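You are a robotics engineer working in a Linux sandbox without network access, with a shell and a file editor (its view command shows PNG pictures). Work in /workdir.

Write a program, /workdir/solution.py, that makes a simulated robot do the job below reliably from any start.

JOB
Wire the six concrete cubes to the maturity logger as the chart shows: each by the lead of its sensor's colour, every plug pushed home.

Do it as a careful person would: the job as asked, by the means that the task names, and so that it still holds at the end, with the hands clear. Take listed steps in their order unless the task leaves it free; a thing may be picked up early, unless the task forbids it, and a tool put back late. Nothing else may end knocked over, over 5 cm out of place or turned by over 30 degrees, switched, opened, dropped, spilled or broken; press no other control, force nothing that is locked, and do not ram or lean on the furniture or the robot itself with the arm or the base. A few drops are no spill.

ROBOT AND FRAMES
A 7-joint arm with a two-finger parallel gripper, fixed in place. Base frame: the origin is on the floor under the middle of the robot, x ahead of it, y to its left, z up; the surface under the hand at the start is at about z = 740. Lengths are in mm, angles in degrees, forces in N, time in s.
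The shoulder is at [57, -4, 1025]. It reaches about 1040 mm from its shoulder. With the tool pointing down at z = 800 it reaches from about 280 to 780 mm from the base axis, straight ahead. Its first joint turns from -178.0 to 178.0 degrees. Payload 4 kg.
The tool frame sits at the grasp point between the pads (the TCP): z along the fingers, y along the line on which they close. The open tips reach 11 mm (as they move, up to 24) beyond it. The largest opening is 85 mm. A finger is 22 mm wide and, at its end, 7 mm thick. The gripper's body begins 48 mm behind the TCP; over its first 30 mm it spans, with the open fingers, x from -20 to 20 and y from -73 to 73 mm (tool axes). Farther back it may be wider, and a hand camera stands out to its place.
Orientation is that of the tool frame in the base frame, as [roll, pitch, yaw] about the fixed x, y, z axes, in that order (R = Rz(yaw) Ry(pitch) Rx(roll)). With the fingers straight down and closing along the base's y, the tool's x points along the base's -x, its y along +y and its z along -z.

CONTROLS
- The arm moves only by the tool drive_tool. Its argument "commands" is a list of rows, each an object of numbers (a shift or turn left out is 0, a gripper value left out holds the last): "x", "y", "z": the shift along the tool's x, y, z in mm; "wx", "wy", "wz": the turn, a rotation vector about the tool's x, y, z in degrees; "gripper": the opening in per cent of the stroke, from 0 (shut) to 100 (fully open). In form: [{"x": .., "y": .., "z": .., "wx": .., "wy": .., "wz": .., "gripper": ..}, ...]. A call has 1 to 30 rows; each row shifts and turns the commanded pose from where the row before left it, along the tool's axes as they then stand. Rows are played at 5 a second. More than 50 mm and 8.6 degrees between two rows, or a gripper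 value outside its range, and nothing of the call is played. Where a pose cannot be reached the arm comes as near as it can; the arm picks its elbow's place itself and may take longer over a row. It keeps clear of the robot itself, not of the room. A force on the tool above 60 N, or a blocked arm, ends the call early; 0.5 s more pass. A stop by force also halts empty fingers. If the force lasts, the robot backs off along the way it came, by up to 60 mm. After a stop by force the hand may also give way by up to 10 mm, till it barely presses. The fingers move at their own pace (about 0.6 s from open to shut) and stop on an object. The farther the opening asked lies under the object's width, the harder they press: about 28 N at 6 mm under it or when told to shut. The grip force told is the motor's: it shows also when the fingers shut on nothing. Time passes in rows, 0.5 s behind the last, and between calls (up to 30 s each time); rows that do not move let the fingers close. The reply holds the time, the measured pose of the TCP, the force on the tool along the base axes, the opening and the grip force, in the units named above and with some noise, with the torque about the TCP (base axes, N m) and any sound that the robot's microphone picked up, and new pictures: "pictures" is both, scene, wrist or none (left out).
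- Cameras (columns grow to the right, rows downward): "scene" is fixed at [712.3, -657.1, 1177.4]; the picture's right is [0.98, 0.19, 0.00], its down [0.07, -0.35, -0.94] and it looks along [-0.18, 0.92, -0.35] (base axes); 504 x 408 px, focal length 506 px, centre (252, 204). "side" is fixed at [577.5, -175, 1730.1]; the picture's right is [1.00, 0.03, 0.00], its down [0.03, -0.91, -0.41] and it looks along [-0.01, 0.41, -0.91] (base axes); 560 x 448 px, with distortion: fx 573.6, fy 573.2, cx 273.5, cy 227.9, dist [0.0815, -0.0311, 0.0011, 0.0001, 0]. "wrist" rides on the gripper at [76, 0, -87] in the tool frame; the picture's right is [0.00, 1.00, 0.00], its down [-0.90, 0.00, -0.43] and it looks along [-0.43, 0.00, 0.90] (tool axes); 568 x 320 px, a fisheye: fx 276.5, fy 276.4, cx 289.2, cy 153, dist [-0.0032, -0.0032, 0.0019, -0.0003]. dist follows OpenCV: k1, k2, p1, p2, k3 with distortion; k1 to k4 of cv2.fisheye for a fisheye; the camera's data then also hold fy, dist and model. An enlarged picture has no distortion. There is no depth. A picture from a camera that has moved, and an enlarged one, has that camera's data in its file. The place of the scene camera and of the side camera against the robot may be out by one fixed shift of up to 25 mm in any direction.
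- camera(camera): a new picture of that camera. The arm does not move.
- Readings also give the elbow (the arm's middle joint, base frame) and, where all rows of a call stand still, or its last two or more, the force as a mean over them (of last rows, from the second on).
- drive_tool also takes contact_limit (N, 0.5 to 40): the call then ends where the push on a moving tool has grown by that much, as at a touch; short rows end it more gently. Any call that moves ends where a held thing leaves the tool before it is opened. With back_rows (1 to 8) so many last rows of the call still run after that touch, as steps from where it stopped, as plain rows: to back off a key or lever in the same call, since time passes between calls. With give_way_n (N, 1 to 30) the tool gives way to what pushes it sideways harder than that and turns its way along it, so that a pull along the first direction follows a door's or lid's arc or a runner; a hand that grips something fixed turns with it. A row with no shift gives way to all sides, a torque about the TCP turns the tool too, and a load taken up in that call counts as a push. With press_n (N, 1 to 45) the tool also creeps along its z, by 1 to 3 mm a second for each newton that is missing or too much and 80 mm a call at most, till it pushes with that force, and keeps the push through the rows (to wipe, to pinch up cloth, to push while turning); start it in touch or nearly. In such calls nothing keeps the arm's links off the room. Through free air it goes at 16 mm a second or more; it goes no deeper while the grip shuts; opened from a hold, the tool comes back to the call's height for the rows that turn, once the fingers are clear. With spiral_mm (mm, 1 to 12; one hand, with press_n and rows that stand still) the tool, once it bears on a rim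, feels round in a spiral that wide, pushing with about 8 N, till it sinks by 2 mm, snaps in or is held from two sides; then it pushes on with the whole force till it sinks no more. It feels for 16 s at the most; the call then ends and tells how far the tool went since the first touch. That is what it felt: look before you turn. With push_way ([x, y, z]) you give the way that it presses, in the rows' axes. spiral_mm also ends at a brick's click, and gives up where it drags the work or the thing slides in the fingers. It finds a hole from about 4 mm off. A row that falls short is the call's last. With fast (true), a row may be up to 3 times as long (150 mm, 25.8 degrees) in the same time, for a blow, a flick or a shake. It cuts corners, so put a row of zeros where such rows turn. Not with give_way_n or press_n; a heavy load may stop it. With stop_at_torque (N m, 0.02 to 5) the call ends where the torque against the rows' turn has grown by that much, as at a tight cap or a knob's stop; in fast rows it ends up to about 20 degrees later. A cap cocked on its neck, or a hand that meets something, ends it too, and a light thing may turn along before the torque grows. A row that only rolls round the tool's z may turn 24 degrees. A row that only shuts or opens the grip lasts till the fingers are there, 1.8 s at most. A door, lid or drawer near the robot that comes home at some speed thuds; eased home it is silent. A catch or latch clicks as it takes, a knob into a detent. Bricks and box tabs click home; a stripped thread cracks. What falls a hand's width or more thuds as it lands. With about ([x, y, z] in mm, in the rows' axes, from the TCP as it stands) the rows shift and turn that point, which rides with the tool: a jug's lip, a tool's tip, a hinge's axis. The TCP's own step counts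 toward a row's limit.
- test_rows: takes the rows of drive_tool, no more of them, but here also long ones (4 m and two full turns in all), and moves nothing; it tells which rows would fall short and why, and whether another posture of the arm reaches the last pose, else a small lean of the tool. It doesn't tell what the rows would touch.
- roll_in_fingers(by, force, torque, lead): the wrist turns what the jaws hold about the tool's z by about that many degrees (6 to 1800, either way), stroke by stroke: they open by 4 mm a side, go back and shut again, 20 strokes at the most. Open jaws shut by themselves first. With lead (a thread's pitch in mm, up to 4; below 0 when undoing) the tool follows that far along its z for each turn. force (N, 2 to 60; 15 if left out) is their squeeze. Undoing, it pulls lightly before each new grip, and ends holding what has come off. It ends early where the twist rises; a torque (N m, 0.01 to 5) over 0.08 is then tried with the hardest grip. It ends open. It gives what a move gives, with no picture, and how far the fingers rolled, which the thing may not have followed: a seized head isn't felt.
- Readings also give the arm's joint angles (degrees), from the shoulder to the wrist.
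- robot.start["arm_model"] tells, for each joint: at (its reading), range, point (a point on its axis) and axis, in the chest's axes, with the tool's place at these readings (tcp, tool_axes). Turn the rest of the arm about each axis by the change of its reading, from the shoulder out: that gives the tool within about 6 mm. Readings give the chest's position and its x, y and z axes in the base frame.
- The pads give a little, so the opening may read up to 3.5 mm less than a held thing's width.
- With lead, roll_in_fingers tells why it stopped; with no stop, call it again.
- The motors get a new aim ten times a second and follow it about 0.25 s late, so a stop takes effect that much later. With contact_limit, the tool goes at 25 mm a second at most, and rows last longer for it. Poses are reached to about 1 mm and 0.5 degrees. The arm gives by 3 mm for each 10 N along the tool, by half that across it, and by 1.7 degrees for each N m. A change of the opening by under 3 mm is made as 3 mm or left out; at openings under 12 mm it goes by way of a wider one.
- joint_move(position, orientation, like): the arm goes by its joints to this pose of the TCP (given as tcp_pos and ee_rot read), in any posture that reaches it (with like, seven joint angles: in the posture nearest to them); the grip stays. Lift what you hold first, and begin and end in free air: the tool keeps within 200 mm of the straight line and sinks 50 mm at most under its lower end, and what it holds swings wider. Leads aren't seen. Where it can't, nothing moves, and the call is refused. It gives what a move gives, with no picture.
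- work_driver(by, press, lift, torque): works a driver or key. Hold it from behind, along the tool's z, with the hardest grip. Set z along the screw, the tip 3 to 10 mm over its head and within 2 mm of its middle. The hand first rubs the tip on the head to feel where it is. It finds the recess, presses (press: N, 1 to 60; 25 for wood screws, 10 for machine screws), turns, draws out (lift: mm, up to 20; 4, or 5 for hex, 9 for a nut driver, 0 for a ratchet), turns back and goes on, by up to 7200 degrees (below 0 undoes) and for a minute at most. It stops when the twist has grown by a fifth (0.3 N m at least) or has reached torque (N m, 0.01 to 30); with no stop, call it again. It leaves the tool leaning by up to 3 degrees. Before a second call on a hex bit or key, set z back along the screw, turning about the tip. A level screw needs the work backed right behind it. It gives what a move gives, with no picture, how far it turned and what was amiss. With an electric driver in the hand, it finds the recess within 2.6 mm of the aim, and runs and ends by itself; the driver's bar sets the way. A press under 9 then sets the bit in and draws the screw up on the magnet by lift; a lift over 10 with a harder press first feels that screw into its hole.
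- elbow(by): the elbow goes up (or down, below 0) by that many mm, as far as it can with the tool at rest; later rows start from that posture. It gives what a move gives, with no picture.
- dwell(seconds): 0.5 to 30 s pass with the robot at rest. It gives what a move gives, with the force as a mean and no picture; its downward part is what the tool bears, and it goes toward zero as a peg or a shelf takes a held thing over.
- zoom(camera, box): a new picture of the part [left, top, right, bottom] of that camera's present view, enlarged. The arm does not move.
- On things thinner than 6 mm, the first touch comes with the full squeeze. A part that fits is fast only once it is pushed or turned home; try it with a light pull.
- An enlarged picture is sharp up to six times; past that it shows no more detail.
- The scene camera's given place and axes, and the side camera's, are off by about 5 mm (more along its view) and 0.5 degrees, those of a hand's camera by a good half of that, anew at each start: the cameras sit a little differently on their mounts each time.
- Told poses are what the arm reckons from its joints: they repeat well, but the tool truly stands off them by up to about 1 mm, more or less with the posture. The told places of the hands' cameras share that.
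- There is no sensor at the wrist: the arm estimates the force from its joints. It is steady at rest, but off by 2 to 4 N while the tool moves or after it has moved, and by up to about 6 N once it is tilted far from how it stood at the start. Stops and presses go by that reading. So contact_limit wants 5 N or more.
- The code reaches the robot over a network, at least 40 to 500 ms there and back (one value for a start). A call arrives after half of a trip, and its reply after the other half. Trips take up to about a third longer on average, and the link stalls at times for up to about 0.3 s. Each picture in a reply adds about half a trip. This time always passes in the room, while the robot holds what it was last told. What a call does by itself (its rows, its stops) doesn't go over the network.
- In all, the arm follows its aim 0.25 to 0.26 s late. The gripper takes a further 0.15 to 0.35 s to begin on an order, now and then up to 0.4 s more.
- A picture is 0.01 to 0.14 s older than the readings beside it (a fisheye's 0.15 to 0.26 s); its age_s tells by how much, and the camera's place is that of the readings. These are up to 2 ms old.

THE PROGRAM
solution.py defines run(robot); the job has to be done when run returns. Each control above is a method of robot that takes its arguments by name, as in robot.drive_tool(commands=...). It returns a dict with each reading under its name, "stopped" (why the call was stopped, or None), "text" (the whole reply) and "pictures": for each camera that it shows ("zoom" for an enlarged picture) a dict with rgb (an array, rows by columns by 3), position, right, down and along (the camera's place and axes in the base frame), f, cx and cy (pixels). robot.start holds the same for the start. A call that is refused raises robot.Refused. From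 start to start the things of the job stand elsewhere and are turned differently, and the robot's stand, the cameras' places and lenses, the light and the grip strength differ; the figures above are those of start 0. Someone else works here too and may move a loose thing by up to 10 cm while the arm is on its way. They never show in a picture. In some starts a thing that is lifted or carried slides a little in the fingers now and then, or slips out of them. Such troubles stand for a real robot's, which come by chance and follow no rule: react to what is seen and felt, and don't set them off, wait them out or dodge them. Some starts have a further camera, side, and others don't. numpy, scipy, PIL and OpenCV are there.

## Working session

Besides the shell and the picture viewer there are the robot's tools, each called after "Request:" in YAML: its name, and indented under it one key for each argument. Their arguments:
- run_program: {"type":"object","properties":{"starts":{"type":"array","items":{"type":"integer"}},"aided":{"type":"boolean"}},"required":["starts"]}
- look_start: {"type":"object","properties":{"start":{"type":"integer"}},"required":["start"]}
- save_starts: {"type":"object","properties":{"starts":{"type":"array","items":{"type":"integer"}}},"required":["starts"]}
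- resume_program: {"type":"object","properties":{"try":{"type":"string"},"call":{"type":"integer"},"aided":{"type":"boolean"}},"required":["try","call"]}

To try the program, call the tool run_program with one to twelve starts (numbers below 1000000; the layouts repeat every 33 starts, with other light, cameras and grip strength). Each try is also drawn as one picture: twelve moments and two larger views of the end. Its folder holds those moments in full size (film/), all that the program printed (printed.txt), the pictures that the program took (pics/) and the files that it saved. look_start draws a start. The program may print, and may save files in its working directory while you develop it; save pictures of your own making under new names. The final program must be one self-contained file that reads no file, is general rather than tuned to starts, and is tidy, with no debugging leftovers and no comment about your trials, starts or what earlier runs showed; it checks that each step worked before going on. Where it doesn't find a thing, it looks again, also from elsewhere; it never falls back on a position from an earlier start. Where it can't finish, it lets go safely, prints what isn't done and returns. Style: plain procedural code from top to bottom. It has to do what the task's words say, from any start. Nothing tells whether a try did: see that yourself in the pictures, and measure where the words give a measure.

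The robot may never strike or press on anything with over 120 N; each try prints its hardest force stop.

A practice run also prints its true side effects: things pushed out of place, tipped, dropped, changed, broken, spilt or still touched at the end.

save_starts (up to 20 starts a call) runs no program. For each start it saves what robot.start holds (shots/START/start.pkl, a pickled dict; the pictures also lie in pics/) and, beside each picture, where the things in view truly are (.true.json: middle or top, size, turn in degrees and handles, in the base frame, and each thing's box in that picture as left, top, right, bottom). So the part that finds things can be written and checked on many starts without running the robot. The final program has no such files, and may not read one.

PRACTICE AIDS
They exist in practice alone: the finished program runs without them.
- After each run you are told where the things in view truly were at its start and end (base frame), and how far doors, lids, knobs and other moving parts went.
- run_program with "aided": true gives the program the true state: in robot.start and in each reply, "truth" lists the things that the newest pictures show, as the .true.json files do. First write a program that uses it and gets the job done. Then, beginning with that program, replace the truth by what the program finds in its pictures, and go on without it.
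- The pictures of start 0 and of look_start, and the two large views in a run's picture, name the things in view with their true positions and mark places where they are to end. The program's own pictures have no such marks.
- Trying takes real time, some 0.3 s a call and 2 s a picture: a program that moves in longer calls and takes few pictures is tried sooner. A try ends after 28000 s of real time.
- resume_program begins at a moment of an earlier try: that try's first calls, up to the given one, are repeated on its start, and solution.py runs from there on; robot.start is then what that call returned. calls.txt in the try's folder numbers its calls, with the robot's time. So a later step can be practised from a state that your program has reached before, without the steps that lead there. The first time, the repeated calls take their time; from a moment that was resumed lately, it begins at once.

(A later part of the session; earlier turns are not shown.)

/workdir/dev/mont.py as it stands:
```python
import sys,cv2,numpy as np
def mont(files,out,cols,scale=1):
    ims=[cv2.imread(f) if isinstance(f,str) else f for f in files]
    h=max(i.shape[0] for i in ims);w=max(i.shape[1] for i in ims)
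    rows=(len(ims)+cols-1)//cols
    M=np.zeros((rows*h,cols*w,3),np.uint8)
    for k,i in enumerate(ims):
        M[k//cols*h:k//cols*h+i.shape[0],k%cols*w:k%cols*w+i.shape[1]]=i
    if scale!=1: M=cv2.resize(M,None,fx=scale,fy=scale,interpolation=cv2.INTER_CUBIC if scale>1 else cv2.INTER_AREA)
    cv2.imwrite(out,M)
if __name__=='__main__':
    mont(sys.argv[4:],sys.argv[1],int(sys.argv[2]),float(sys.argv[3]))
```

```bash
cd /workdir; python3 dev/mont.py dev/a.png 4 1 shots/{9,10,11,12,13,14,15,16,17,18,19,20}/pics/000_scene.png
python3 dev/mont.py dev/b.png 4 1 shots/{21,22,23,24,25,26,27,28,29,30,31,32}/pics/000_scene.png
python3 - <<'E'
import pickle,glob,json,numpy as np
for s in sorted(int(x.split('/')[1]) for x in glob.glob('shots/*')):
    d=pickle.load(open(f'shots/{s}/start.pkl','rb'))
    P=d['pictures']
    th={}
    for f in glob.glob(f'shots/{s}/pics/*.true.json'):
        for t in json.load(open(f))['things']: th[(t['name'],tuple(t['centre']))]=t
    pl=np.array([t['centre'] for t in th.values() if 'plug' in t['name']])
    print(s,list(P),d['tcp_pos'],d['ee_rot'][2],d['joint angles'],P['scene']['position'],P['wrist']['f'],P['wrist'].get('model'),P['wrist']['rgb'].shape,len(pl),pl.mean(0).round(),d['arm_model']['point'][1],d['chest position'],set(t['name'].split()[-1] for t in th.values()))
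E
```

```text
0 ['scene', 'wrist', 'side'] [458.3, 35.0, 1035.2] -179.9 [-38.8, 25.1, -64.0, 91.5, 23.0, 77.9, 152.0] [ 712.3 -657.1 1177.4] 276.5 fisheye (320, 568, 3) 10 [666. 193. 746.] [56.6, -4.2, 0.0] [-0.0, -0.1, 1024.8] {'lead', 'plug'}
1 ['scene', 'wrist', 'side'] [299.2, 313.2, 1094.8] -179.9 [52.5, 11.2, 0.0, 84.9, 0.1, 84.0, 127.6] [ 759.7 -454.5 1216. ] 276.5 fisheye (320, 568, 3) 10 [603. 376. 746.] [64.3, -3.3, 0.0] [0.1, -0.2, 1024.8] {'lead', 'plug'}
2 ['scene', 'wrist', 'side'] [341.7, -358.4, 1057.7] -179.9 [-38.3, 20.5, 20.3, 79.9, -7.1, 80.7, -121.4] [ -19.4 -844.3 1141. ] 276.5 fisheye (320, 568, 3) 10 [ 571. -210.  746.] [56.7, -4.2, 0.0] [-0.0, 0.1, 1024.8] {'lead', 'plug'}
3 ['scene', 'wrist', 'side'] [351.3, 267.6, 1023.9] -180.0 [36.3, 13.8, -7.7, 95.0, 2.0, 71.4, 135.6] [ 606.6 -638.  1243.3] 276.5 fisheye (320, 568, 3) 10 [624. 215. 746.] [63.2, -4.3, 0.0] [-0.1, -0.1, 1024.6] {'lead', 'plug'}
4 ['scene', 'wrist', 'side'] [295.2, -347.2, 1007.2] 180.0 [-56.2, 17.2, -0.2, 93.3, 0.0, 69.5, -123.9] [   3.8 -993.3 1215.8] 276.5 fisheye (320, 568, 3) 10 [ 556. -296.  746.] [55.5, -3.0, 0.0] [-0.1, -0.0, 1024.7] {'lead', 'plug'}
5 ['scene', 'wrist', 'side'] [496.5, 52.0, 1047.4] -180.0 [-32.0, 31.0, -64.5, 82.6, 27.9, 83.7, 147.7] [   24.  -1025.1  1230.3] 276.5 fisheye (320, 568, 3) 10 [ 479. -312.  746.] [57.2, -4.6, 0.0] [0.1, 0.1, 1024.7] {'lead', 'plug'}
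6 ['scene', 'wrist', 'side'] [193.9, 404.2, 1081.0] -179.9 [71.1, 15.7, -0.5, 81.5, 0.1, 82.8, 108.5] [ 606.1 -579.4 1231.3] 276.5 fisheye (320, 568, 3) 10 [581. 251. 746.] [65.1, -1.7, 0.0] [0.0, -0.1, 1024.9] {'lead', 'plug'}
7 ['scene', 'wrist', 'side'] [355.5, -291.4, 1056.5] 180.0 [-42.2, 14.8, 3.3, 87.3, -0.9, 78.0, -134.4] [ 175.3 -895.3 1173.4] 276.5 fisheye (320, 568, 3) 10 [ 502. -195.  746.] [56.4, -4.0, 0.0] [0.2, 0.2, 1024.8] {'lead', 'plug'}
8 ['scene', 'wrist', 'side'] [292.4, 412.8, 1016.9] -179.9 [60.3, 23.9, -0.3, 81.4, 0.1, 74.7, 119.5] [ 611.7 -404.2 1581.7] 276.5 fisheye (320, 568, 3) 10 [659. 199. 746.] [64.7, -2.7, 0.0] [-0.0, -0.1, 1024.8] {'lead', 'plug'}
9 ['scene', 'wrist', 'side'] [540.8, 56.2, 1007.5] 180.0 [-23.9, 35.4, -54.1, 79.2, 28.5, 79.6, 149.9] [ 371.  -604.5 1258. ] 276.5 fisheye (320, 568, 3) 10 [622. 228. 746.] [57.8, -4.9, 0.0] [0.1, -0.1, 1024.9] {'lead', 'plug'}
10 ['scene', 'wrist', 'side'] [342.7, 299.1, 1093.3] -180.0 [41.2, 13.9, -7.0, 81.9, 1.7, 84.4, 131.9] [-346.3  340.5 1207.6] 276.5 fisheye (320, 568, 3) 10 [610. 320. 746.] [63.5, -4.0, 0.0] [-0.0, -0.1, 1024.8] {'lead', 'plug'}
11 ['scene', 'wrist', 'side'] [460.0, -6.5, 1103.1] -180.0 [126.7, -41.0, 79.3, 84.1, 41.2, 101.4, 139.2] [1100.6 -426.6 1117.9] 276.5 fisheye (320, 568, 3) 10 [654. 232. 746.] [64.3, 3.2, 0.0] [0.1, 0.2, 1024.8] {'lead', 'plug'}
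12 ['scene', 'wrist', 'side'] [539.4, 66.7, 1010.1] 180.0 [-24.4, 37.0, -58.7, 78.8, 31.4, 81.2, 146.3] [  -93.1 -1003.6  1128.6] 276.5 fisheye (320, 568, 3) 10 [ 520. -332.  746.] [57.8, -4.9, 0.0] [-0.1, -0.0, 1024.9] {'lead', 'plug'}
13 ['scene', 'wrist', 'side'] [212.7, -408.7, 1058.6] 179.9 [-67.8, 17.4, 2.5, 83.3, -0.7, 79.1, -109.7] [ 204.8  -55.2 1754.1] 276.5 fisheye (320, 568, 3) 10 [ 520. -232.  746.] [55.0, -2.0, 0.0] [-0.1, -0.0, 1024.9] {'lead', 'plug'}
14 ['scene', 'wrist', 'side'] [420.6, -168.8, 1092.7] -180.0 [-0.3, 12.3, 32.0, 85.5, -6.5, 84.1, -147.6] [-151.5 -727.7 1200.6] 276.5 fisheye (320, 568, 3) 10 [ 537. -194.  746.] [60.0, -5.4, 0.0] [0.1, -0.1, 1024.9] {'lead', 'plug'}
15 ['scene', 'wrist', 'side'] [404.3, -299.3, 1013.3] 180.0 [-35.3, 21.6, 8.7, 85.7, -3.4, 72.9, -135.7] [  10.2 -895.7 1362.6] 276.5 fisheye (320, 568, 3) 10 [ 547. -365.  746.] [56.9, -4.4, 0.0] [0.0, 0.1, 1024.9] {'lead', 'plug'}
16 ['scene', 'wrist', 'side'] [474.8, 264.2, 1021.5] -179.9 [22.5, 27.2, -16.0, 76.5, 7.4, 77.2, 141.6] [ 586.4 -591.1 1236.5] 276.5 fisheye (320, 568, 3) 10 [653. 288. 746.] [62.1, -5.0, 0.0] [-0.1, -0.1, 1025.0] {'lead', 'plug'}
17 ['scene', 'wrist', 'side'] [183.3, 479.8, 999.8] 180.0 [75.8, 27.5, 0.5, 78.9, -0.3, 73.7, 104.8] [ 609.5 -540.7 1179.7] 276.5 fisheye (320, 568, 3) 10 [651. 361. 746.] [65.2, -1.3, 0.0] [0.1, -0.1, 1024.9] {'lead', 'plug'}
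18 ['scene', 'wrist', 'side'] [235.8, 394.8, 1014.1] 180.0 [63.1, 18.7, -3.8, 89.9, 1.2, 71.5, 113.0] [ 822.9 -454.2 1269. ] 276.5 fisheye (320, 568, 3) 10 [674. 350. 746.] [64.8, -2.4, 0.0] [-0.0, 0.0, 1024.9] {'lead', 'plug'}
19 ['scene', 'wrist', 'side'] [363.2, 282.4, 1072.4] -180.0 [37.4, 14.5, -7.1, 84.8, 1.8, 80.6, 135.4] [ 888.9 -136.4 1173.3] 276.5 fisheye (320, 568, 3) 10 [312. 538. 746.] [63.3, -4.3, 0.0] [-0.2, 0.1, 1024.9] {'lead', 'plug'}
20 ['scene', 'wrist', 'side'] [477.4, 64.0, 1100.1] 180.0 [-35.0, 32.7, -78.5, 77.5, 32.1, 94.3, 141.3] [ 910.  -580.7 1198.1] 276.5 fisheye (320, 568, 3) 10 [677. 176. 746.] [56.9, -4.4, 0.0] [-0.1, 0.1, 1024.7] {'lead', 'plug'}
21 ['scene', 'wrist', 'side'] [459.6, 8.3, 1094.9] -180.0 [-47.5, 36.2, -89.5, 82.3, 36.3, 95.9, 142.4] [ 583.  -676.1 1171.9] 276.5 fisheye (320, 568, 3) 10 [678. 230. 746.] [56.0, -3.6, 0.0] [-0.1, 0.0, 1024.8] {'lead', 'plug'}
22 ['scene', 'wrist', 'side'] [492.1, 191.9, 1027.9] 180.0 [-0.8, 28.6, -40.3, 79.1, 18.4, 78.9, 140.4] [ -86.1 -852.4 1199.3] 276.5 fisheye (320, 568, 3) 10 [ 549. -244.  746.] [59.9, -5.4, 0.0] [-0.1, 0.2, 1024.8] {'lead', 'plug'}
23 ['scene', 'wrist', 'side'] [372.5, 292.7, 1002.8] -180.0 [38.6, 18.8, -5.9, 92.0, 2.0, 69.2, 135.2] [ 477.1 -597.3 1228.4] 276.5 fisheye (320, 568, 3) 10 [614. 245. 746.] [63.3, -4.2, 0.0] [-0.1, -0.1, 1024.7] {'lead', 'plug'}
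24 ['scene', 'wrist', 'side'] [439.5, 135.7, 1081.4] 179.9 [-21.3, 21.5, -59.3, 84.3, 18.5, 84.5, 141.9] [-156.3  512.1 1200.5] 276.5 fisheye (320, 568, 3) 10 [ 553. -220.  746.] [58.0, -5.0, 0.0] [0.1, 0.1, 1024.7] {'lead', 'plug'}
25 ['scene', 'wrist', 'side'] [542.8, 31.6, 1002.0] 180.0 [-26.5, 35.3, -53.1, 79.9, 28.1, 78.5, 153.1] [ 677.9 -526.7 1252.6] 276.5 fisheye (320, 568, 3) 10 [635. 314. 746.] [57.6, -4.8, 0.0] [0.0, 0.0, 1024.9] {'lead', 'plug'}
26 ['scene', 'wrist', 'side'] [452.8, 80.8, 1101.6] 179.9 [-35.4, 27.8, -76.2, 81.1, 27.0, 91.4, 141.6] [ 249.1 -959.6 1259. ] 276.5 fisheye (320, 568, 3) 10 [ 562. -209.  746.] [56.9, -4.4, 0.0] [0.1, -0.1, 1024.9] {'lead', 'plug'}
27 ['scene', 'wrist', 'side'] [459.2, 21.3, 1080.3] -180.0 [-45.7, 38.9, -92.1, 84.7, 39.1, 95.4, 137.5] [  188.5 -1044.5  1211. ] 276.5 fisheye (320, 568, 3) 10 [ 538. -320.  746.] [56.1, -3.8, 0.0] [0.0, -0.0, 1024.9] {'lead', 'plug'}
28 ['scene', 'wrist', 'side'] [449.4, 149.3, 1021.9] -180.0 [-14.0, 23.7, -50.4, 90.4, 18.6, 74.8, 141.0] [ 322.9 -543.6 1222. ] 276.5 fisheye (320, 568, 3) 10 [607. 327. 746.] [58.7, -5.2, 0.0] [-0.1, 0.0, 1024.8] {'lead', 'plug'}
29 ['scene', 'wrist', 'side'] [326.8, -277.9, 1070.4] 180.0 [-45.7, 10.5, 0.8, 90.3, -0.2, 79.3, -133.5] [  -6.8 -922.  1262.2] 276.5 fisheye (320, 568, 3) 10 [ 521. -290.  746.] [56.1, -3.8, 0.0] [-0.1, 0.0, 1024.6] {'lead', 'plug'}
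30 ['scene', 'wrist', 'side'] [452.7, 245.1, 1045.7] -179.9 [17.9, 23.2, -21.3, 79.1, 8.4, 79.3, 140.9] [ 819.2 -554.5 1151.6] 276.5 fisheye (320, 568, 3) 10 [603. 254. 746.] [61.7, -5.1, 0.0] [-0.0, 0.0, 1024.9] {'lead', 'plug'}
31 ['scene', 'wrist', 'side'] [441.0, -129.8, 1049.1] -179.9 [4.2, 14.0, 30.0, 91.3, -7.1, 76.6, -153.2] [ 490.9 -601.6 1244.7] 276.5 fisheye (320, 568, 3) 10 [620. 218. 746.] [60.4, -5.4, 0.0] [-0.1, -0.1, 1024.8] {'lead', 'plug'}
32 ['scene', 'wrist', 'side'] [420.7, 106.7, 1086.9] -180.0 [-36.7, 26.8, -81.5, 87.7, 26.5, 88.2, 135.3] [ 866.6 -503.9 1191.2] 276.5 fisheye (320, 568, 3) 10 [652. 253. 746.] [56.8, -4.3, 0.0] [0.0, -0.1, 1024.8] {'lead', 'plug'}
33 ['scene', 'wrist', 'side'] [223.8, 384.6, 1086.3] -179.9 [65.6, 14.7, -1.7, 81.9, 0.5, 83.6, 112.8] [ 476.4 -674.2 1195. ] 276.5 fisheye (320, 568, 3) 10 [666. 193. 746.] [64.9, -2.2, 0.0] [0.0, -0.0, 1024.8] {'lead', 'plug'}
34 ['scene', 'wrist', 'side'] [279.7, 314.3, 1097.8] 179.9 [52.7, 9.8, -2.5, 86.1, 0.4, 84.1, 124.6] [ 474.8 -347.3 1498.2] 276.5 fisheye (320, 568, 3) 10 [603. 376. 746.] [64.3, -3.3, 0.0] [-0.1, -0.0, 1024.9] {'lead', 'plug'}
35 ['scene', 'wrist', 'side'] [305.2, -317.0, 1011.1] 179.9 [-50.8, 14.6, 2.1, 96.1, -0.6, 69.2, -127.0] [  32.6 -867.6 1164.9] 276.5 fisheye (320, 568, 3) 10 [ 571. -210.  746.] [55.8, -3.4, 0.0] [0.0, 0.1, 1024.7] {'lead', 'plug'}
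66 ['scene', 'wrist', 'side'] [318.9, 355.6, 1063.7] -179.9 [53.6, 18.0, -0.2, 81.5, 0.0, 80.5, 126.3] [ 551.6 -670.8 1205.6] 276.5 fisheye (320, 568, 3) 10 [666. 193. 746.] [64.3, -3.2, 0.0] [-0.0, -0.1, 1024.9] {'lead', 'plug'}
67 ['scene', 'wrist', 'side'] [425.0, 175.6, 1087.8] -179.9 [2.6, 15.2, -30.7, 83.4, 7.8, 83.5, 146.8] [-339.4  427.2 1272.5] 276.5 fisheye (320, 568, 3) 10 [603. 376. 746.] [60.2, -5.4, 0.0] [0.1, -0.1, 1024.9] {'lead', 'plug'}
100 ['scene', 'wrist', 'side'] [333.7, 316.3, 1024.7] -179.9 [47.1, 16.4, -2.4, 91.1, 0.8, 72.5, 130.3] [1214.2 -121.5 1070.2] 276.5 fisheye (320, 568, 3) 10 [603. 376. 746.] [63.9, -3.7, 0.0] [0.2, 0.0, 1024.9] {'lead', 'plug'}
1000 ['scene', 'wrist', 'side'] [184.0, 421.2, 1049.9] -180.0 [73.3, 18.2, -0.2, 83.8, 0.0, 77.9, 106.6] [1062.6 -302.4 1148.8] 276.5 fisheye (320, 568, 3) 10 [610. 320. 746.] [65.1, -1.5, 0.0] [-0.0, 0.1, 1024.7] {'lead', 'plug'}
```

View /workdir/dev/a.png

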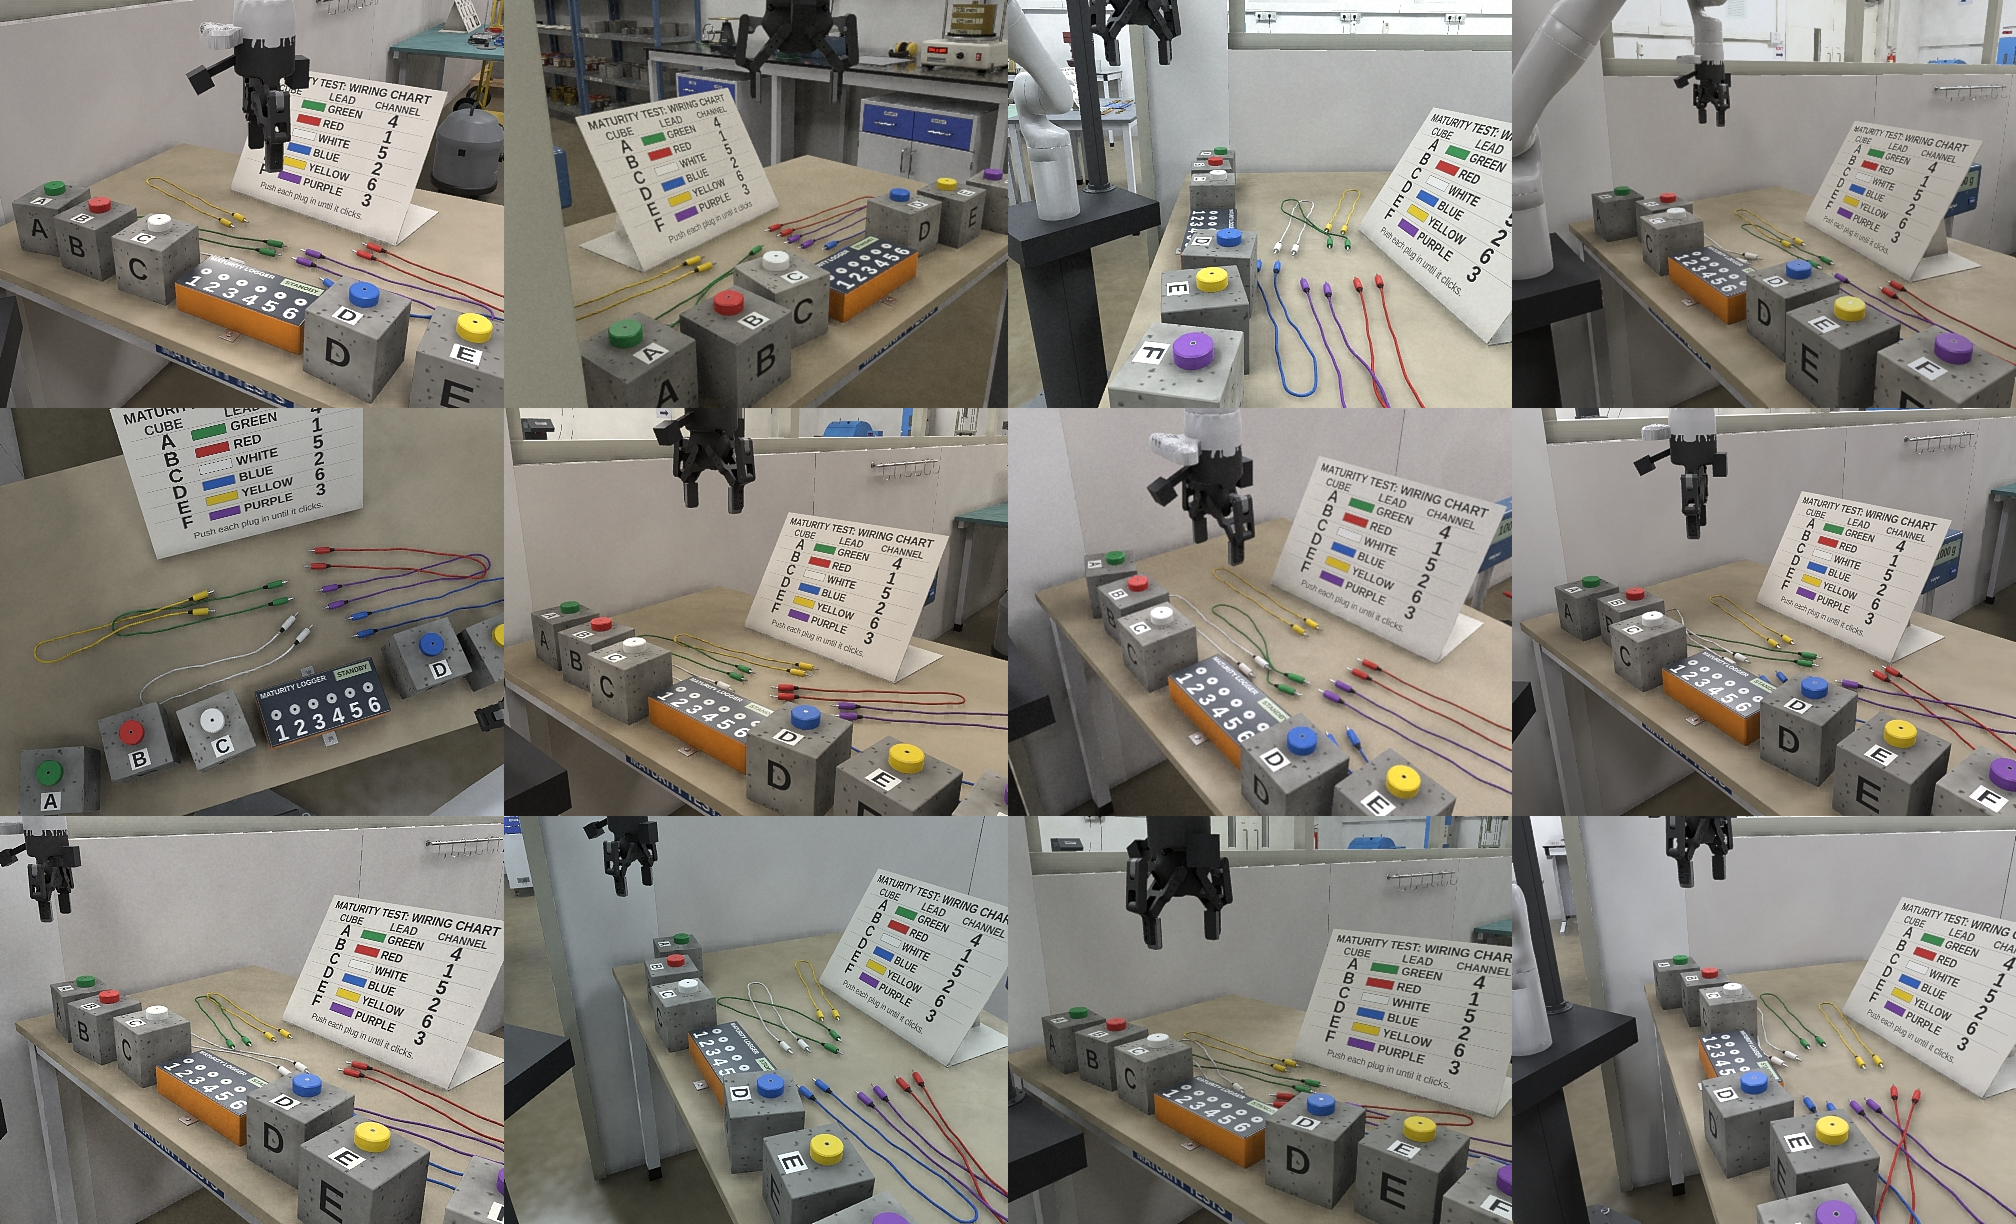

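View /workdir/dev/b.png

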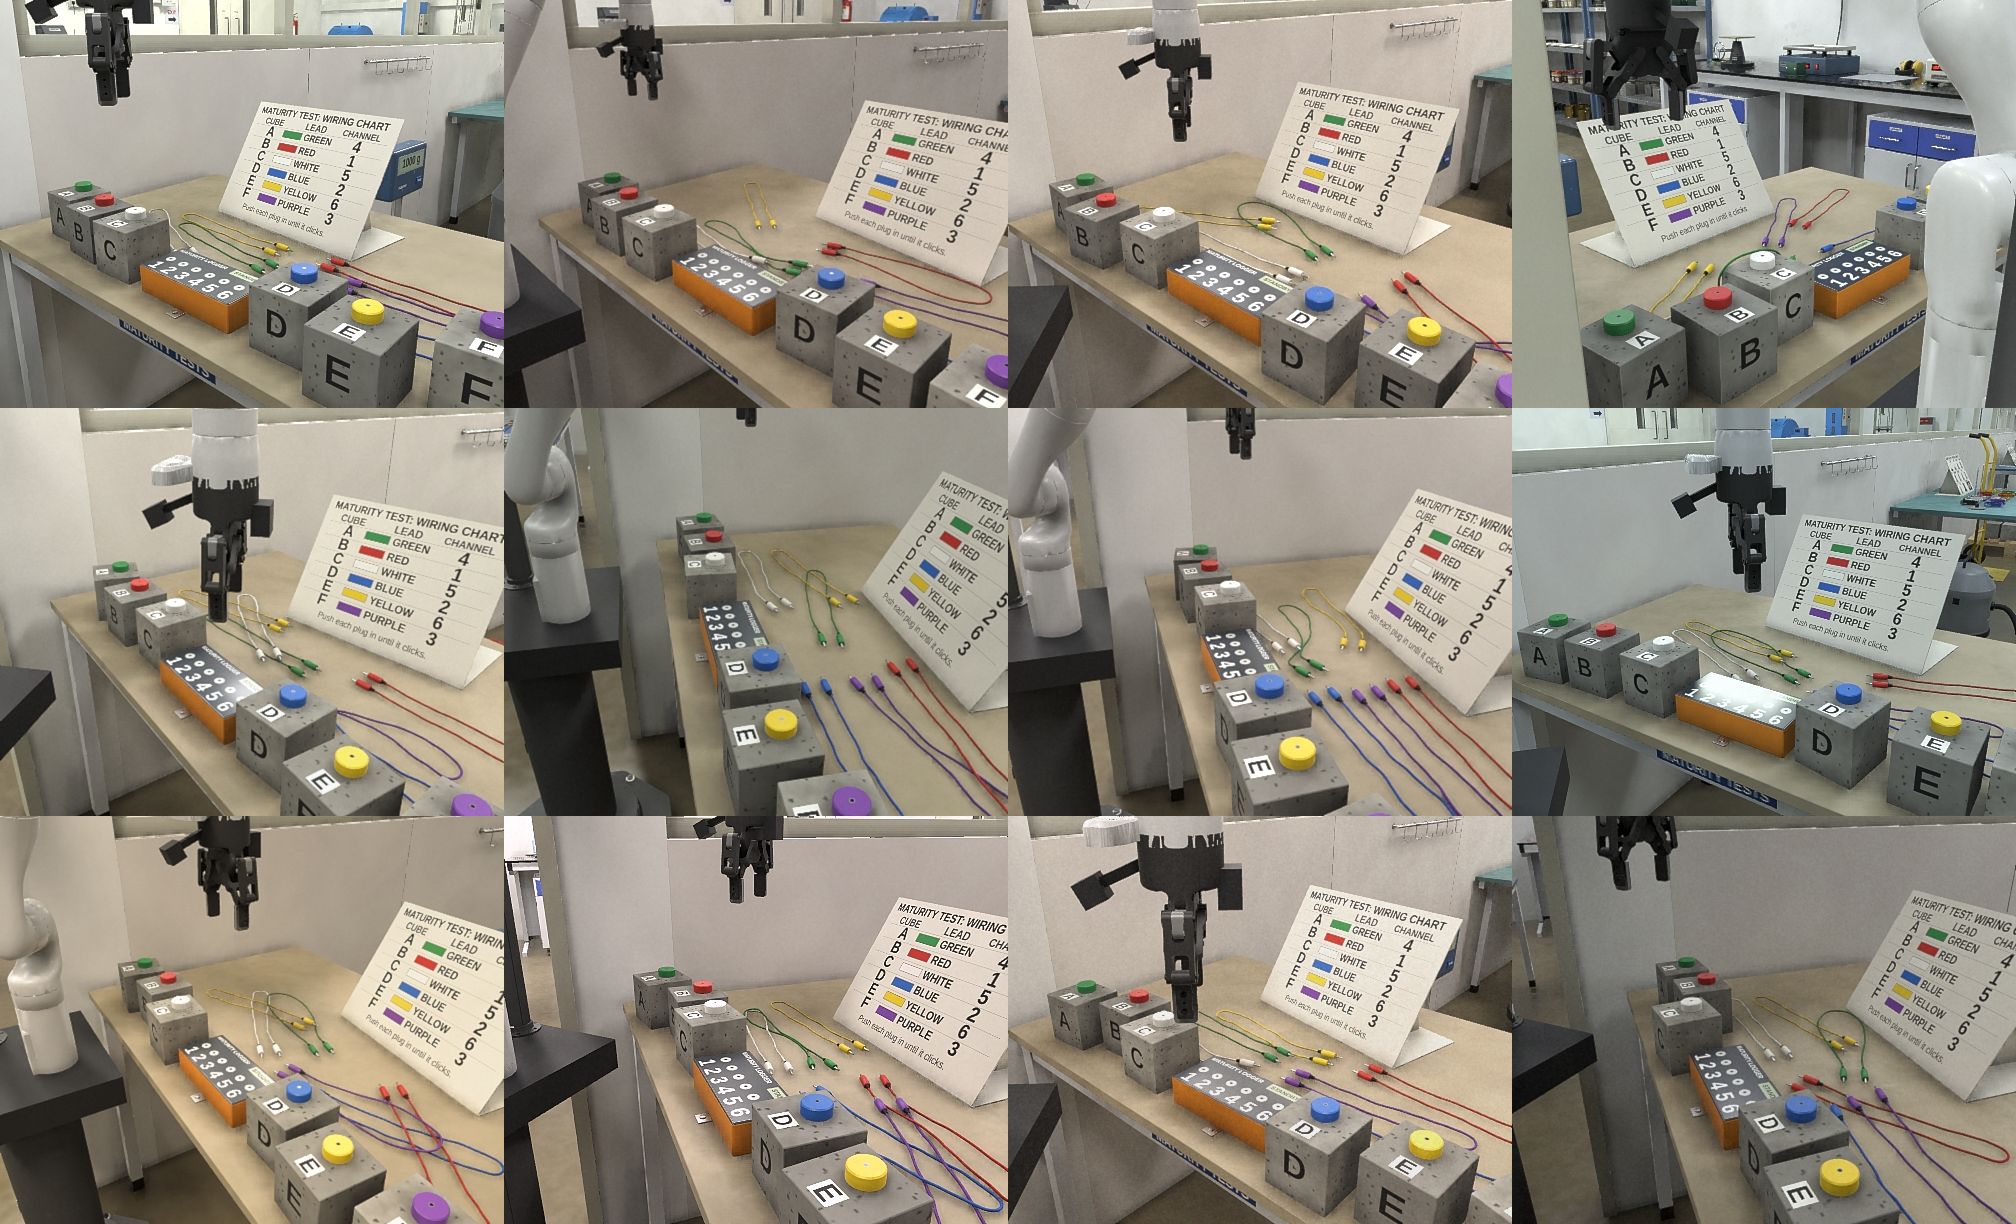

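```bash
cd /workdir; cat > dev/base0.py <<'E'
import numpy as np, cv2, pickle, time
from scipy.spatial.transform import Rotation as Rot
def pose_of(r): return np.array(r['tcp_pos'],float), Rot.from_euler('xyz',r['ee_rot'],degrees=True).as_matrix()
def rays(cam,uv):
    uv=np.atleast_2d(np.asarray(uv,float))
    x=(uv[:,0]-cam['cx'])/cam['f'];y=(uv[:,1]-cam['cy'])/cam.get('fy',cam['f'])
    m=cam.get('model')
    if m=='fisheye':
        k=cam['dist'];td=np.hypot(x,y);t=td.copy()
        for _ in range(6): t=td/(1+k[0]*t**2+k[1]*t**4+k[2]*t**6+k[3]*t**8)
        s=np.sin(t)/np.maximum(td,1e-9);d=np.c_[x*s,y*s,np.cos(t)]
    elif m=='radial':
        p=cv2.undistortPoints(np.c_[x,y].reshape(-1,1,2),np.eye(3),np.array(cam['dist'],float)).reshape(-1,2);d=np.c_[p,np.ones(len(p))]
    else: d=np.c_[x,y,np.ones(len(x))]
    d=d@np.array([cam['right'],cam['down'],cam['along']])
    return d/np.linalg.norm(d,axis=1)[:,None]
def onplane(cam,uv,z):
    d=rays(cam,uv);p=np.array(cam['position'],float)
    return p+d*((z-p[2])/d[:,2])[:,None]
def project(cam,P):
    q=(np.atleast_2d(P)-np.array(cam['position']))@np.array([cam['right'],cam['down'],cam['along']]).T
    m=cam.get('model')
    if m=='fisheye':
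        k=cam['dist'];r=np.hypot(q[:,0],q[:,1]);t=np.arctan2(r,q[:,2]);td=t*(1+k[0]*t**2+k[1]*t**4+k[2]*t**6+k[3]*t**8)
        x=q[:,0]*td/np.maximum(r,1e-9);y=q[:,1]*td/np.maximum(r,1e-9)
    else:
        x=q[:,0]/q[:,2];y=q[:,1]/q[:,2]
        if m=='radial':
            k1,k2,p1,p2,k3=cam['dist'];r2=x*x+y*y;g=1+k1*r2+k2*r2**2+k3*r2**3
            x,y=x*g+2*p1*x*y+p2*(r2+2*x*x),y*g+p1*(r2+2*y*y)+2*p2*x*y
    return np.c_[cam['cx']+cam['f']*x,cam['cy']+cam.get('fy',cam['f'])*y]
def toolR(az,tilt):
    """tool x (camera side) points to heading az when upright; tilt>0 raises the camera side"""
    a=np.radians(az);t=np.radians(tilt);h=np.array([np.cos(a),np.sin(a),0]);up=np.array([0,0,1.])
    z=-up*np.cos(t)+h*np.sin(t);x=h*np.cos(t)+up*np.sin(t)
    return np.c_[x,np.cross(z,x),z]
def rows_between(p,R,p2,R2,step=40,turn=8):
    w=Rot.from_matrix(R.T@R2).as_rotvec()
    n=int(max(1,np.ceil(np.linalg.norm(p2-p)/step),np.ceil(np.degrees(np.linalg.norm(w))/turn)))
    rows=[];dR=Rot.from_rotvec(w/n).as_matrix();wd=np.degrees(w/n)
    for i in range(n):
        d=R.T@(p2-p)/n
        rows.append(dict(x=d[0],y=d[1],z=d[2],wx=wd[0],wy=wd[1],wz=wd[2]));R=R@dR
    return [{k:float(v) for k,v in r.items()} for r in rows]
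S={}
LOG=[]
def note(r,tag=''):
    S['r']=r;LOG.append((tag,r));return r
def go(robot,p2,R2,grip=None,step=40,**kw):
    p,R=pose_of(S['r']);rows=rows_between(p,R,np.array(p2,float),R2,step)
    if grip is not None: rows[0]['gripper']=grip
    for i in range(0,len(rows),30):
        r=note(robot.drive_tool(commands=rows[i:i+30],**kw),'go')
    p,R=pose_of(r)
    print('go',np.round(p2,1),'err',np.round(p-p2,2),np.round(np.degrees(Rot.from_matrix(R.T@R2).magnitude()),2),r['stopped'],'t',r['t'],r['wrist_force'],r['gripper_width'],r['joint angles'])
    return r
def zoom_at(robot,cam,P,half,name='wrist',tag='zoom'):
    u,v=project(cam,P)[0]
    r=robot.zoom(camera=name,box=[float(u-half),float(v-half),float(u+half),float(v+half)]);LOG.append((tag,r));return r['pictures']['zoom']
def shot(robot,name='wrist',tag='shot'):
    r=robot.camera(camera=name);LOG.append((tag,r));return r['pictures'][name]
def dump(): pickle.dump(LOG,open('log.pkl','wb'))
E
python3 - <<'E'
import sys;sys.path.insert(0,'dev')
from base0 import *
s=pickle.load(open('shots/0/start.pkl','rb'))
c=s['pictures']['wrist']
for z in (780,790): print(onplane(c,[[366,99],[274,178]],z))
print(onplane(c,[[473,89],[228,249]],855))
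c=s['pictures']['side']
print(onplane(c,[[187,222],[331,413]],855), onplane(c,[[273,372],[218,312]],790))
E
cat > dev/e1.py <<'E'
def run(robot):
    S['r']=robot.start
    print([t['name'] for t in robot.start.get('truth',[])])
    t0=time.time()
    L=np.array([535,75,790.])
    az=225
    go(robot,L+[0,0,150],toolR(az,0))
    print(time.time()-t0)
    c=shot(robot); print(time.time()-t0)
    z=zoom_at(robot,c,L,110);print({k:(v.shape if k=='rgb' else v) for k,v in z.items()}, time.time()-t0)
    z=zoom_at(robot,c,L,30);print({k:(v.shape if k=='rgb' else v) for k,v in z.items()})
    print(LOG[-1][1]['text'])
    P=np.array([660,222,746.])
    go(robot,P+[0,0,150],toolR(az,0),grip=30)
    go(robot,P+[0,0,60],toolR(az,0),grip=30)
    c=shot(robot)
    zoom_at(robot,c,P,70)
    z=robot.zoom(camera='wrist',box=[0,0,568,320]);LOG.append(('z',z));z=z['pictures']['zoom'];print({k:(v.shape if k=='rgb' else v) for k,v in z.items()})
    z=robot.zoom(camera='wrist',box=[400,30,560,120]);LOG.append(('z',z));z=z['pictures']['zoom'];print({k:(v.shape if k=='rgb' else v) for k,v in z.items()})
    H=np.array([560,0,940.])
    go(robot,P+[0,0,200],toolR(az,0),grip=30)
    for az,g in ((192,30),(282,30),(282,14),(282,100)):
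        go(robot,H,toolR(az,0),grip=g)
        note(robot.dwell(seconds=1))
        c=shot(robot,'scene')
        zoom_at(robot,c,H+[0,0,100],105,'scene')
    dump();print(time.time()-t0)
E
cat dev/base0.py dev/e1.py > solution.py
```

```text
[[465.98492744 133.77307288 780.        ]
 [583.20032236  12.86125139 780.        ]]
[[463.50593427 130.86258308 790.        ]
 [577.2778687   13.50281275 790.        ]]
[[427.07742972 242.86787168 855.        ]
 [653.57873844 -48.98190546 855.        ]]
[[418.29175404 229.75857151 855.        ]
 [657.31097625 -68.26723409 855.        ]] [[570.84586973  -1.30733717 790.        ]
 [474.8970765   94.5719818  790.        ]]
```

Request:
run_program:
  starts: [0]
  aided: true

```text
start 0: the program ran to its end; ended at 23 s after 27 calls; force stops 0; side effects: none; picture: runs/003_start0/film.png
truly, at the start (base frame, mm): green probe lead middle [534.0, 343.0, 742.0]; green probe plug middle [645.0, 212.0, 746.0], turned -145.0 degrees; green probe plug middle [675.0, 233.0, 746.0], turned 36.0 degrees; red probe lead middle [881.0, -22.0, 744.0]; red probe plug middle [808.0, 141.0, 746.0], turned -159.0 degrees; red probe plug middle [843.0, 148.0, 746.0], turned -158.0 degrees; white probe lead middle [430.0, 326.0, 742.0]; white probe plug middle [539.0, 185.0, 746.0], turned -126.0 degrees; white probe plug middle [560.0, 214.0, 746.0], turned 54.0 degrees; blue probe lead middle [835.0, -22.0, 743.0]; blue probe plug middle [672.0, 47.0, 746.0], turned -118.0 degrees; blue probe plug middle [690.0, 78.0, 746.0], turned -119.0 degrees; yellow probe lead middle [558.0, 504.0, 742.0]; yellow probe plug middle [597.0, 331.0, 746.0], turned 19.0 degrees; yellow probe plug middle [631.0, 342.0, 746.0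], turned 19.0 degrees; purple probe lead middle [762.0, -6.0, 744.0]
truly, at the end (base frame, mm): green probe lead middle [534.0, 343.0, 742.0]; green probe plug middle [645.0, 212.0, 746.0], turned -145.0 degrees; green probe plug middle [675.0, 233.0, 746.0], turned 36.0 degrees; red probe lead middle [881.0, -22.0, 744.0]; red probe plug middle [808.0, 141.0, 746.0], turned -159.0 degrees; red probe plug middle [843.0, 148.0, 746.0], turned -158.0 degrees; white probe lead middle [430.0, 326.0, 742.0]; white probe plug middle [539.0, 185.0, 746.0], turned -126.0 degrees; white probe plug middle [560.0, 214.0, 746.0], turned 54.0 degrees; blue probe lead middle [835.0, -22.0, 743.0]; blue probe plug middle [672.0, 47.0, 746.0], turned -118.0 degrees; blue probe plug middle [690.0, 78.0, 746.0], turned -119.0 degrees; yellow probe lead middle [558.0, 504.0, 742.0]; yellow probe plug middle [597.0, 331.0, 746.0], turned 19.0 degrees; yellow probe plug middle [631.0, 342.0, 746.0], turned 19.0 degrees; purple probe lead middle [762.0, -6.0, 744.0]
['green probe lead', 'green probe plug', 'green probe plug', 'red probe lead', 'red probe plug', 'red probe plug', 'white probe lead', 'white probe plug', 'white probe plug', 'blue probe lead', 'blue probe plug', 'blue probe plug', 'yellow probe lead', 'yellow probe plug', 'yellow probe plug', 'purple probe lead']
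go [535.  75. 940.] err [ 0.7  0.4 -0.6] 0.2 None t 1.9 [0.7, -0.6, 1.3] 85.2 [-28.9, 50.9, -75.6, 87.1, 49.6, 80.7, 175.6]
0.8993990421295166
1.6978991031646729
{'position': array([ 480.9,   20.9, 1024.8]), 'right': array([-0.7087,  0.7055, -0.0013]), 'down': array([0.6368, 0.6405, 0.4293]), 'along': array([ 0.3038,  0.3033, -0.9032]), 'f': 605.3, 'cx': 283.5, 'cy': 384.0, 'age_s': 0.223, 'rgb': (568, 568, 3)} 2.2978506088256836
{'position': array([ 480.8,   20.9, 1024.9]), 'right': array([-0.7085,  0.7058, -0.0013]), 'down': array([0.637 , 0.6403, 0.4293]), 'along': array([ 0.3039,  0.3032, -0.9032]), 'f': 2118.9, 'cx': 282.8, 'cy': 564.3, 'age_s': 0.223, 'rgb': (568, 568, 3)}
7.66 times; it has an f, cx and cy of its own
go [660. 222. 896.] err [ 0.6 -1.4 -0.2] 0.2 None t 4.5 [0.4, 0.3, 0.4] 25.7 [-0.7, 72.8, -86.0, 49.4, 74.3, 98.1, 175.6]
go [660. 222. 806.] err [-0.3  0.1  0.5] 0.14 None t 5.8 [0.3, -0.1, 0.7] 25.7 [-2.6, 79.6, -83.5, 56.0, 77.7, 90.5, 172.0]
{'position': array([604.7, 168.5, 892.1]), 'right': array([-7.058e-01,  7.084e-01, -2.000e-04]), 'down': array([0.6399, 0.6378, 0.4286]), 'along': array([ 0.3038,  0.3024, -0.9035]), 'f': 132.4, 'cx': 283.8, 'cy': 283.8, 'age_s': 0.233, 'rgb': (568, 568, 3)}
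{'position': array([604.7, 168.5, 892.2]), 'right': array([-7.059e-01,  7.083e-01, -3.000e-04]), 'down': array([0.6398, 0.6378, 0.4287]), 'along': array([ 0.3038,  0.3024, -0.9035]), 'f': 441.9, 'cx': -188.5, 'cy': 483.7, 'age_s': 0.223, 'rgb': (568, 568, 3)}
go [660. 222. 946.] err [ -0.7  -0.3 -16.1] 0.14 None t 8.2 [-1.0, 0.7, -0.7] 25.7 [1.7, 76.8, -105.0, 46.0, 90.6, 109.8, 175.6]
go [560.   0. 940.] err [-1.2  0.1 -0.2] 0.45 None t 10.2 [0.1, 0.3, 0.7] 25.7 [-36.8, 67.2, -97.1, 83.5, 67.6, 98.7, 142.1]
go [560.   0. 940.] err [-0.9  0.9 -0.9] 50.5 None t 14.2 [1.1, 0.9, -0.5] 25.7 [-31.6, 80.4, -116.3, 83.6, 82.6, 117.0, 175.5]
go [560.   0. 940.] err [-1.7  1.1 -0.6] 50.5 None t 17.5 [1.3, 0.9, -0.2] 11.6 [-31.7, 80.3, -116.3, 83.9, 82.5, 116.9, 175.3]
go [560.   0. 940.] err [-3.   1.5 -1.1] 50.1 None t 20.9 [0.4, 0.5, -0.3] 85.2 [-31.7, 80.8, -117.1, 84.7, 83.0, 117.2, 175.2]
16.43122410774231
```

```bash
cd /workdir; ls -R runs/003_start0; cat runs/003_start0/calls.txt | cut -c1-200; cd runs/003_start0/pics; python3 /workdir/dev/mont.py /workdir/dev/a.png 3 1 $(ls *zoom*.png | head -9)
```

```text
runs/003_start0:
calls.txt
film
film.png
log.pkl
pics
printed.txt
solution.py

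runs/003_start0/film:
00_0s.png
01_6s.png
02_6s.png
03_12s.png
04_12s.png
05_12s.png
06_16s.png
07_16s.png
08_19s.png
09_23s.png
10_23s.png
11_23s.png

runs/003_start0/pics:
000_scene.json
000_scene.png
000_side.json
000_side.png
000_wrist.json
000_wrist.png
002_wrist.json
002_wrist.png
003_zoom.json
003_zoom.png
004_zoom.json
004_zoom.png
008_wrist.json
008_wrist.png
009_zoom.json
009_zoom.png
010_zoom.json
010_zoom.png
011_zoom.json
011_zoom.png
016_scene.json
016_scene.png
017_zoom.json
017_zoom.png
020_scene.json
020_scene.png
021_zoom.json
021_zoom.png
024_scene.json
024_scene.png
025_zoom.json
025_zoom.png
028_scene.json
028_scene.png
029_zoom.json
029_zoom.png
1 1.9 s drive_tool
2 2.1 s camera
3 2.2 s zoom
4 2.5 s zoom
5 4.5 s drive_tool
6 5.8 s drive_tool
7 5.9 s camera
8 6.1 s zoom
9 6.3 s zoom
10 6.5 s zoom
11 8.2 s drive_tool
12 10.2 s drive_tool
13 11.8 s dwell
14 11.9 s camera
15 12.2 s zoom
16 14.2 s drive_tool
17 15.8 s dwell
18 15.9 s camera
19 16.1 s zoom
20 17.5 s drive_tool
21 19.1 s dwell
22 19.2 s camera
23 19.4 s zoom
24 20.9 s drive_tool
25 22.5 s dwell
26 22.7 s camera
27 22.9 s zoom
```

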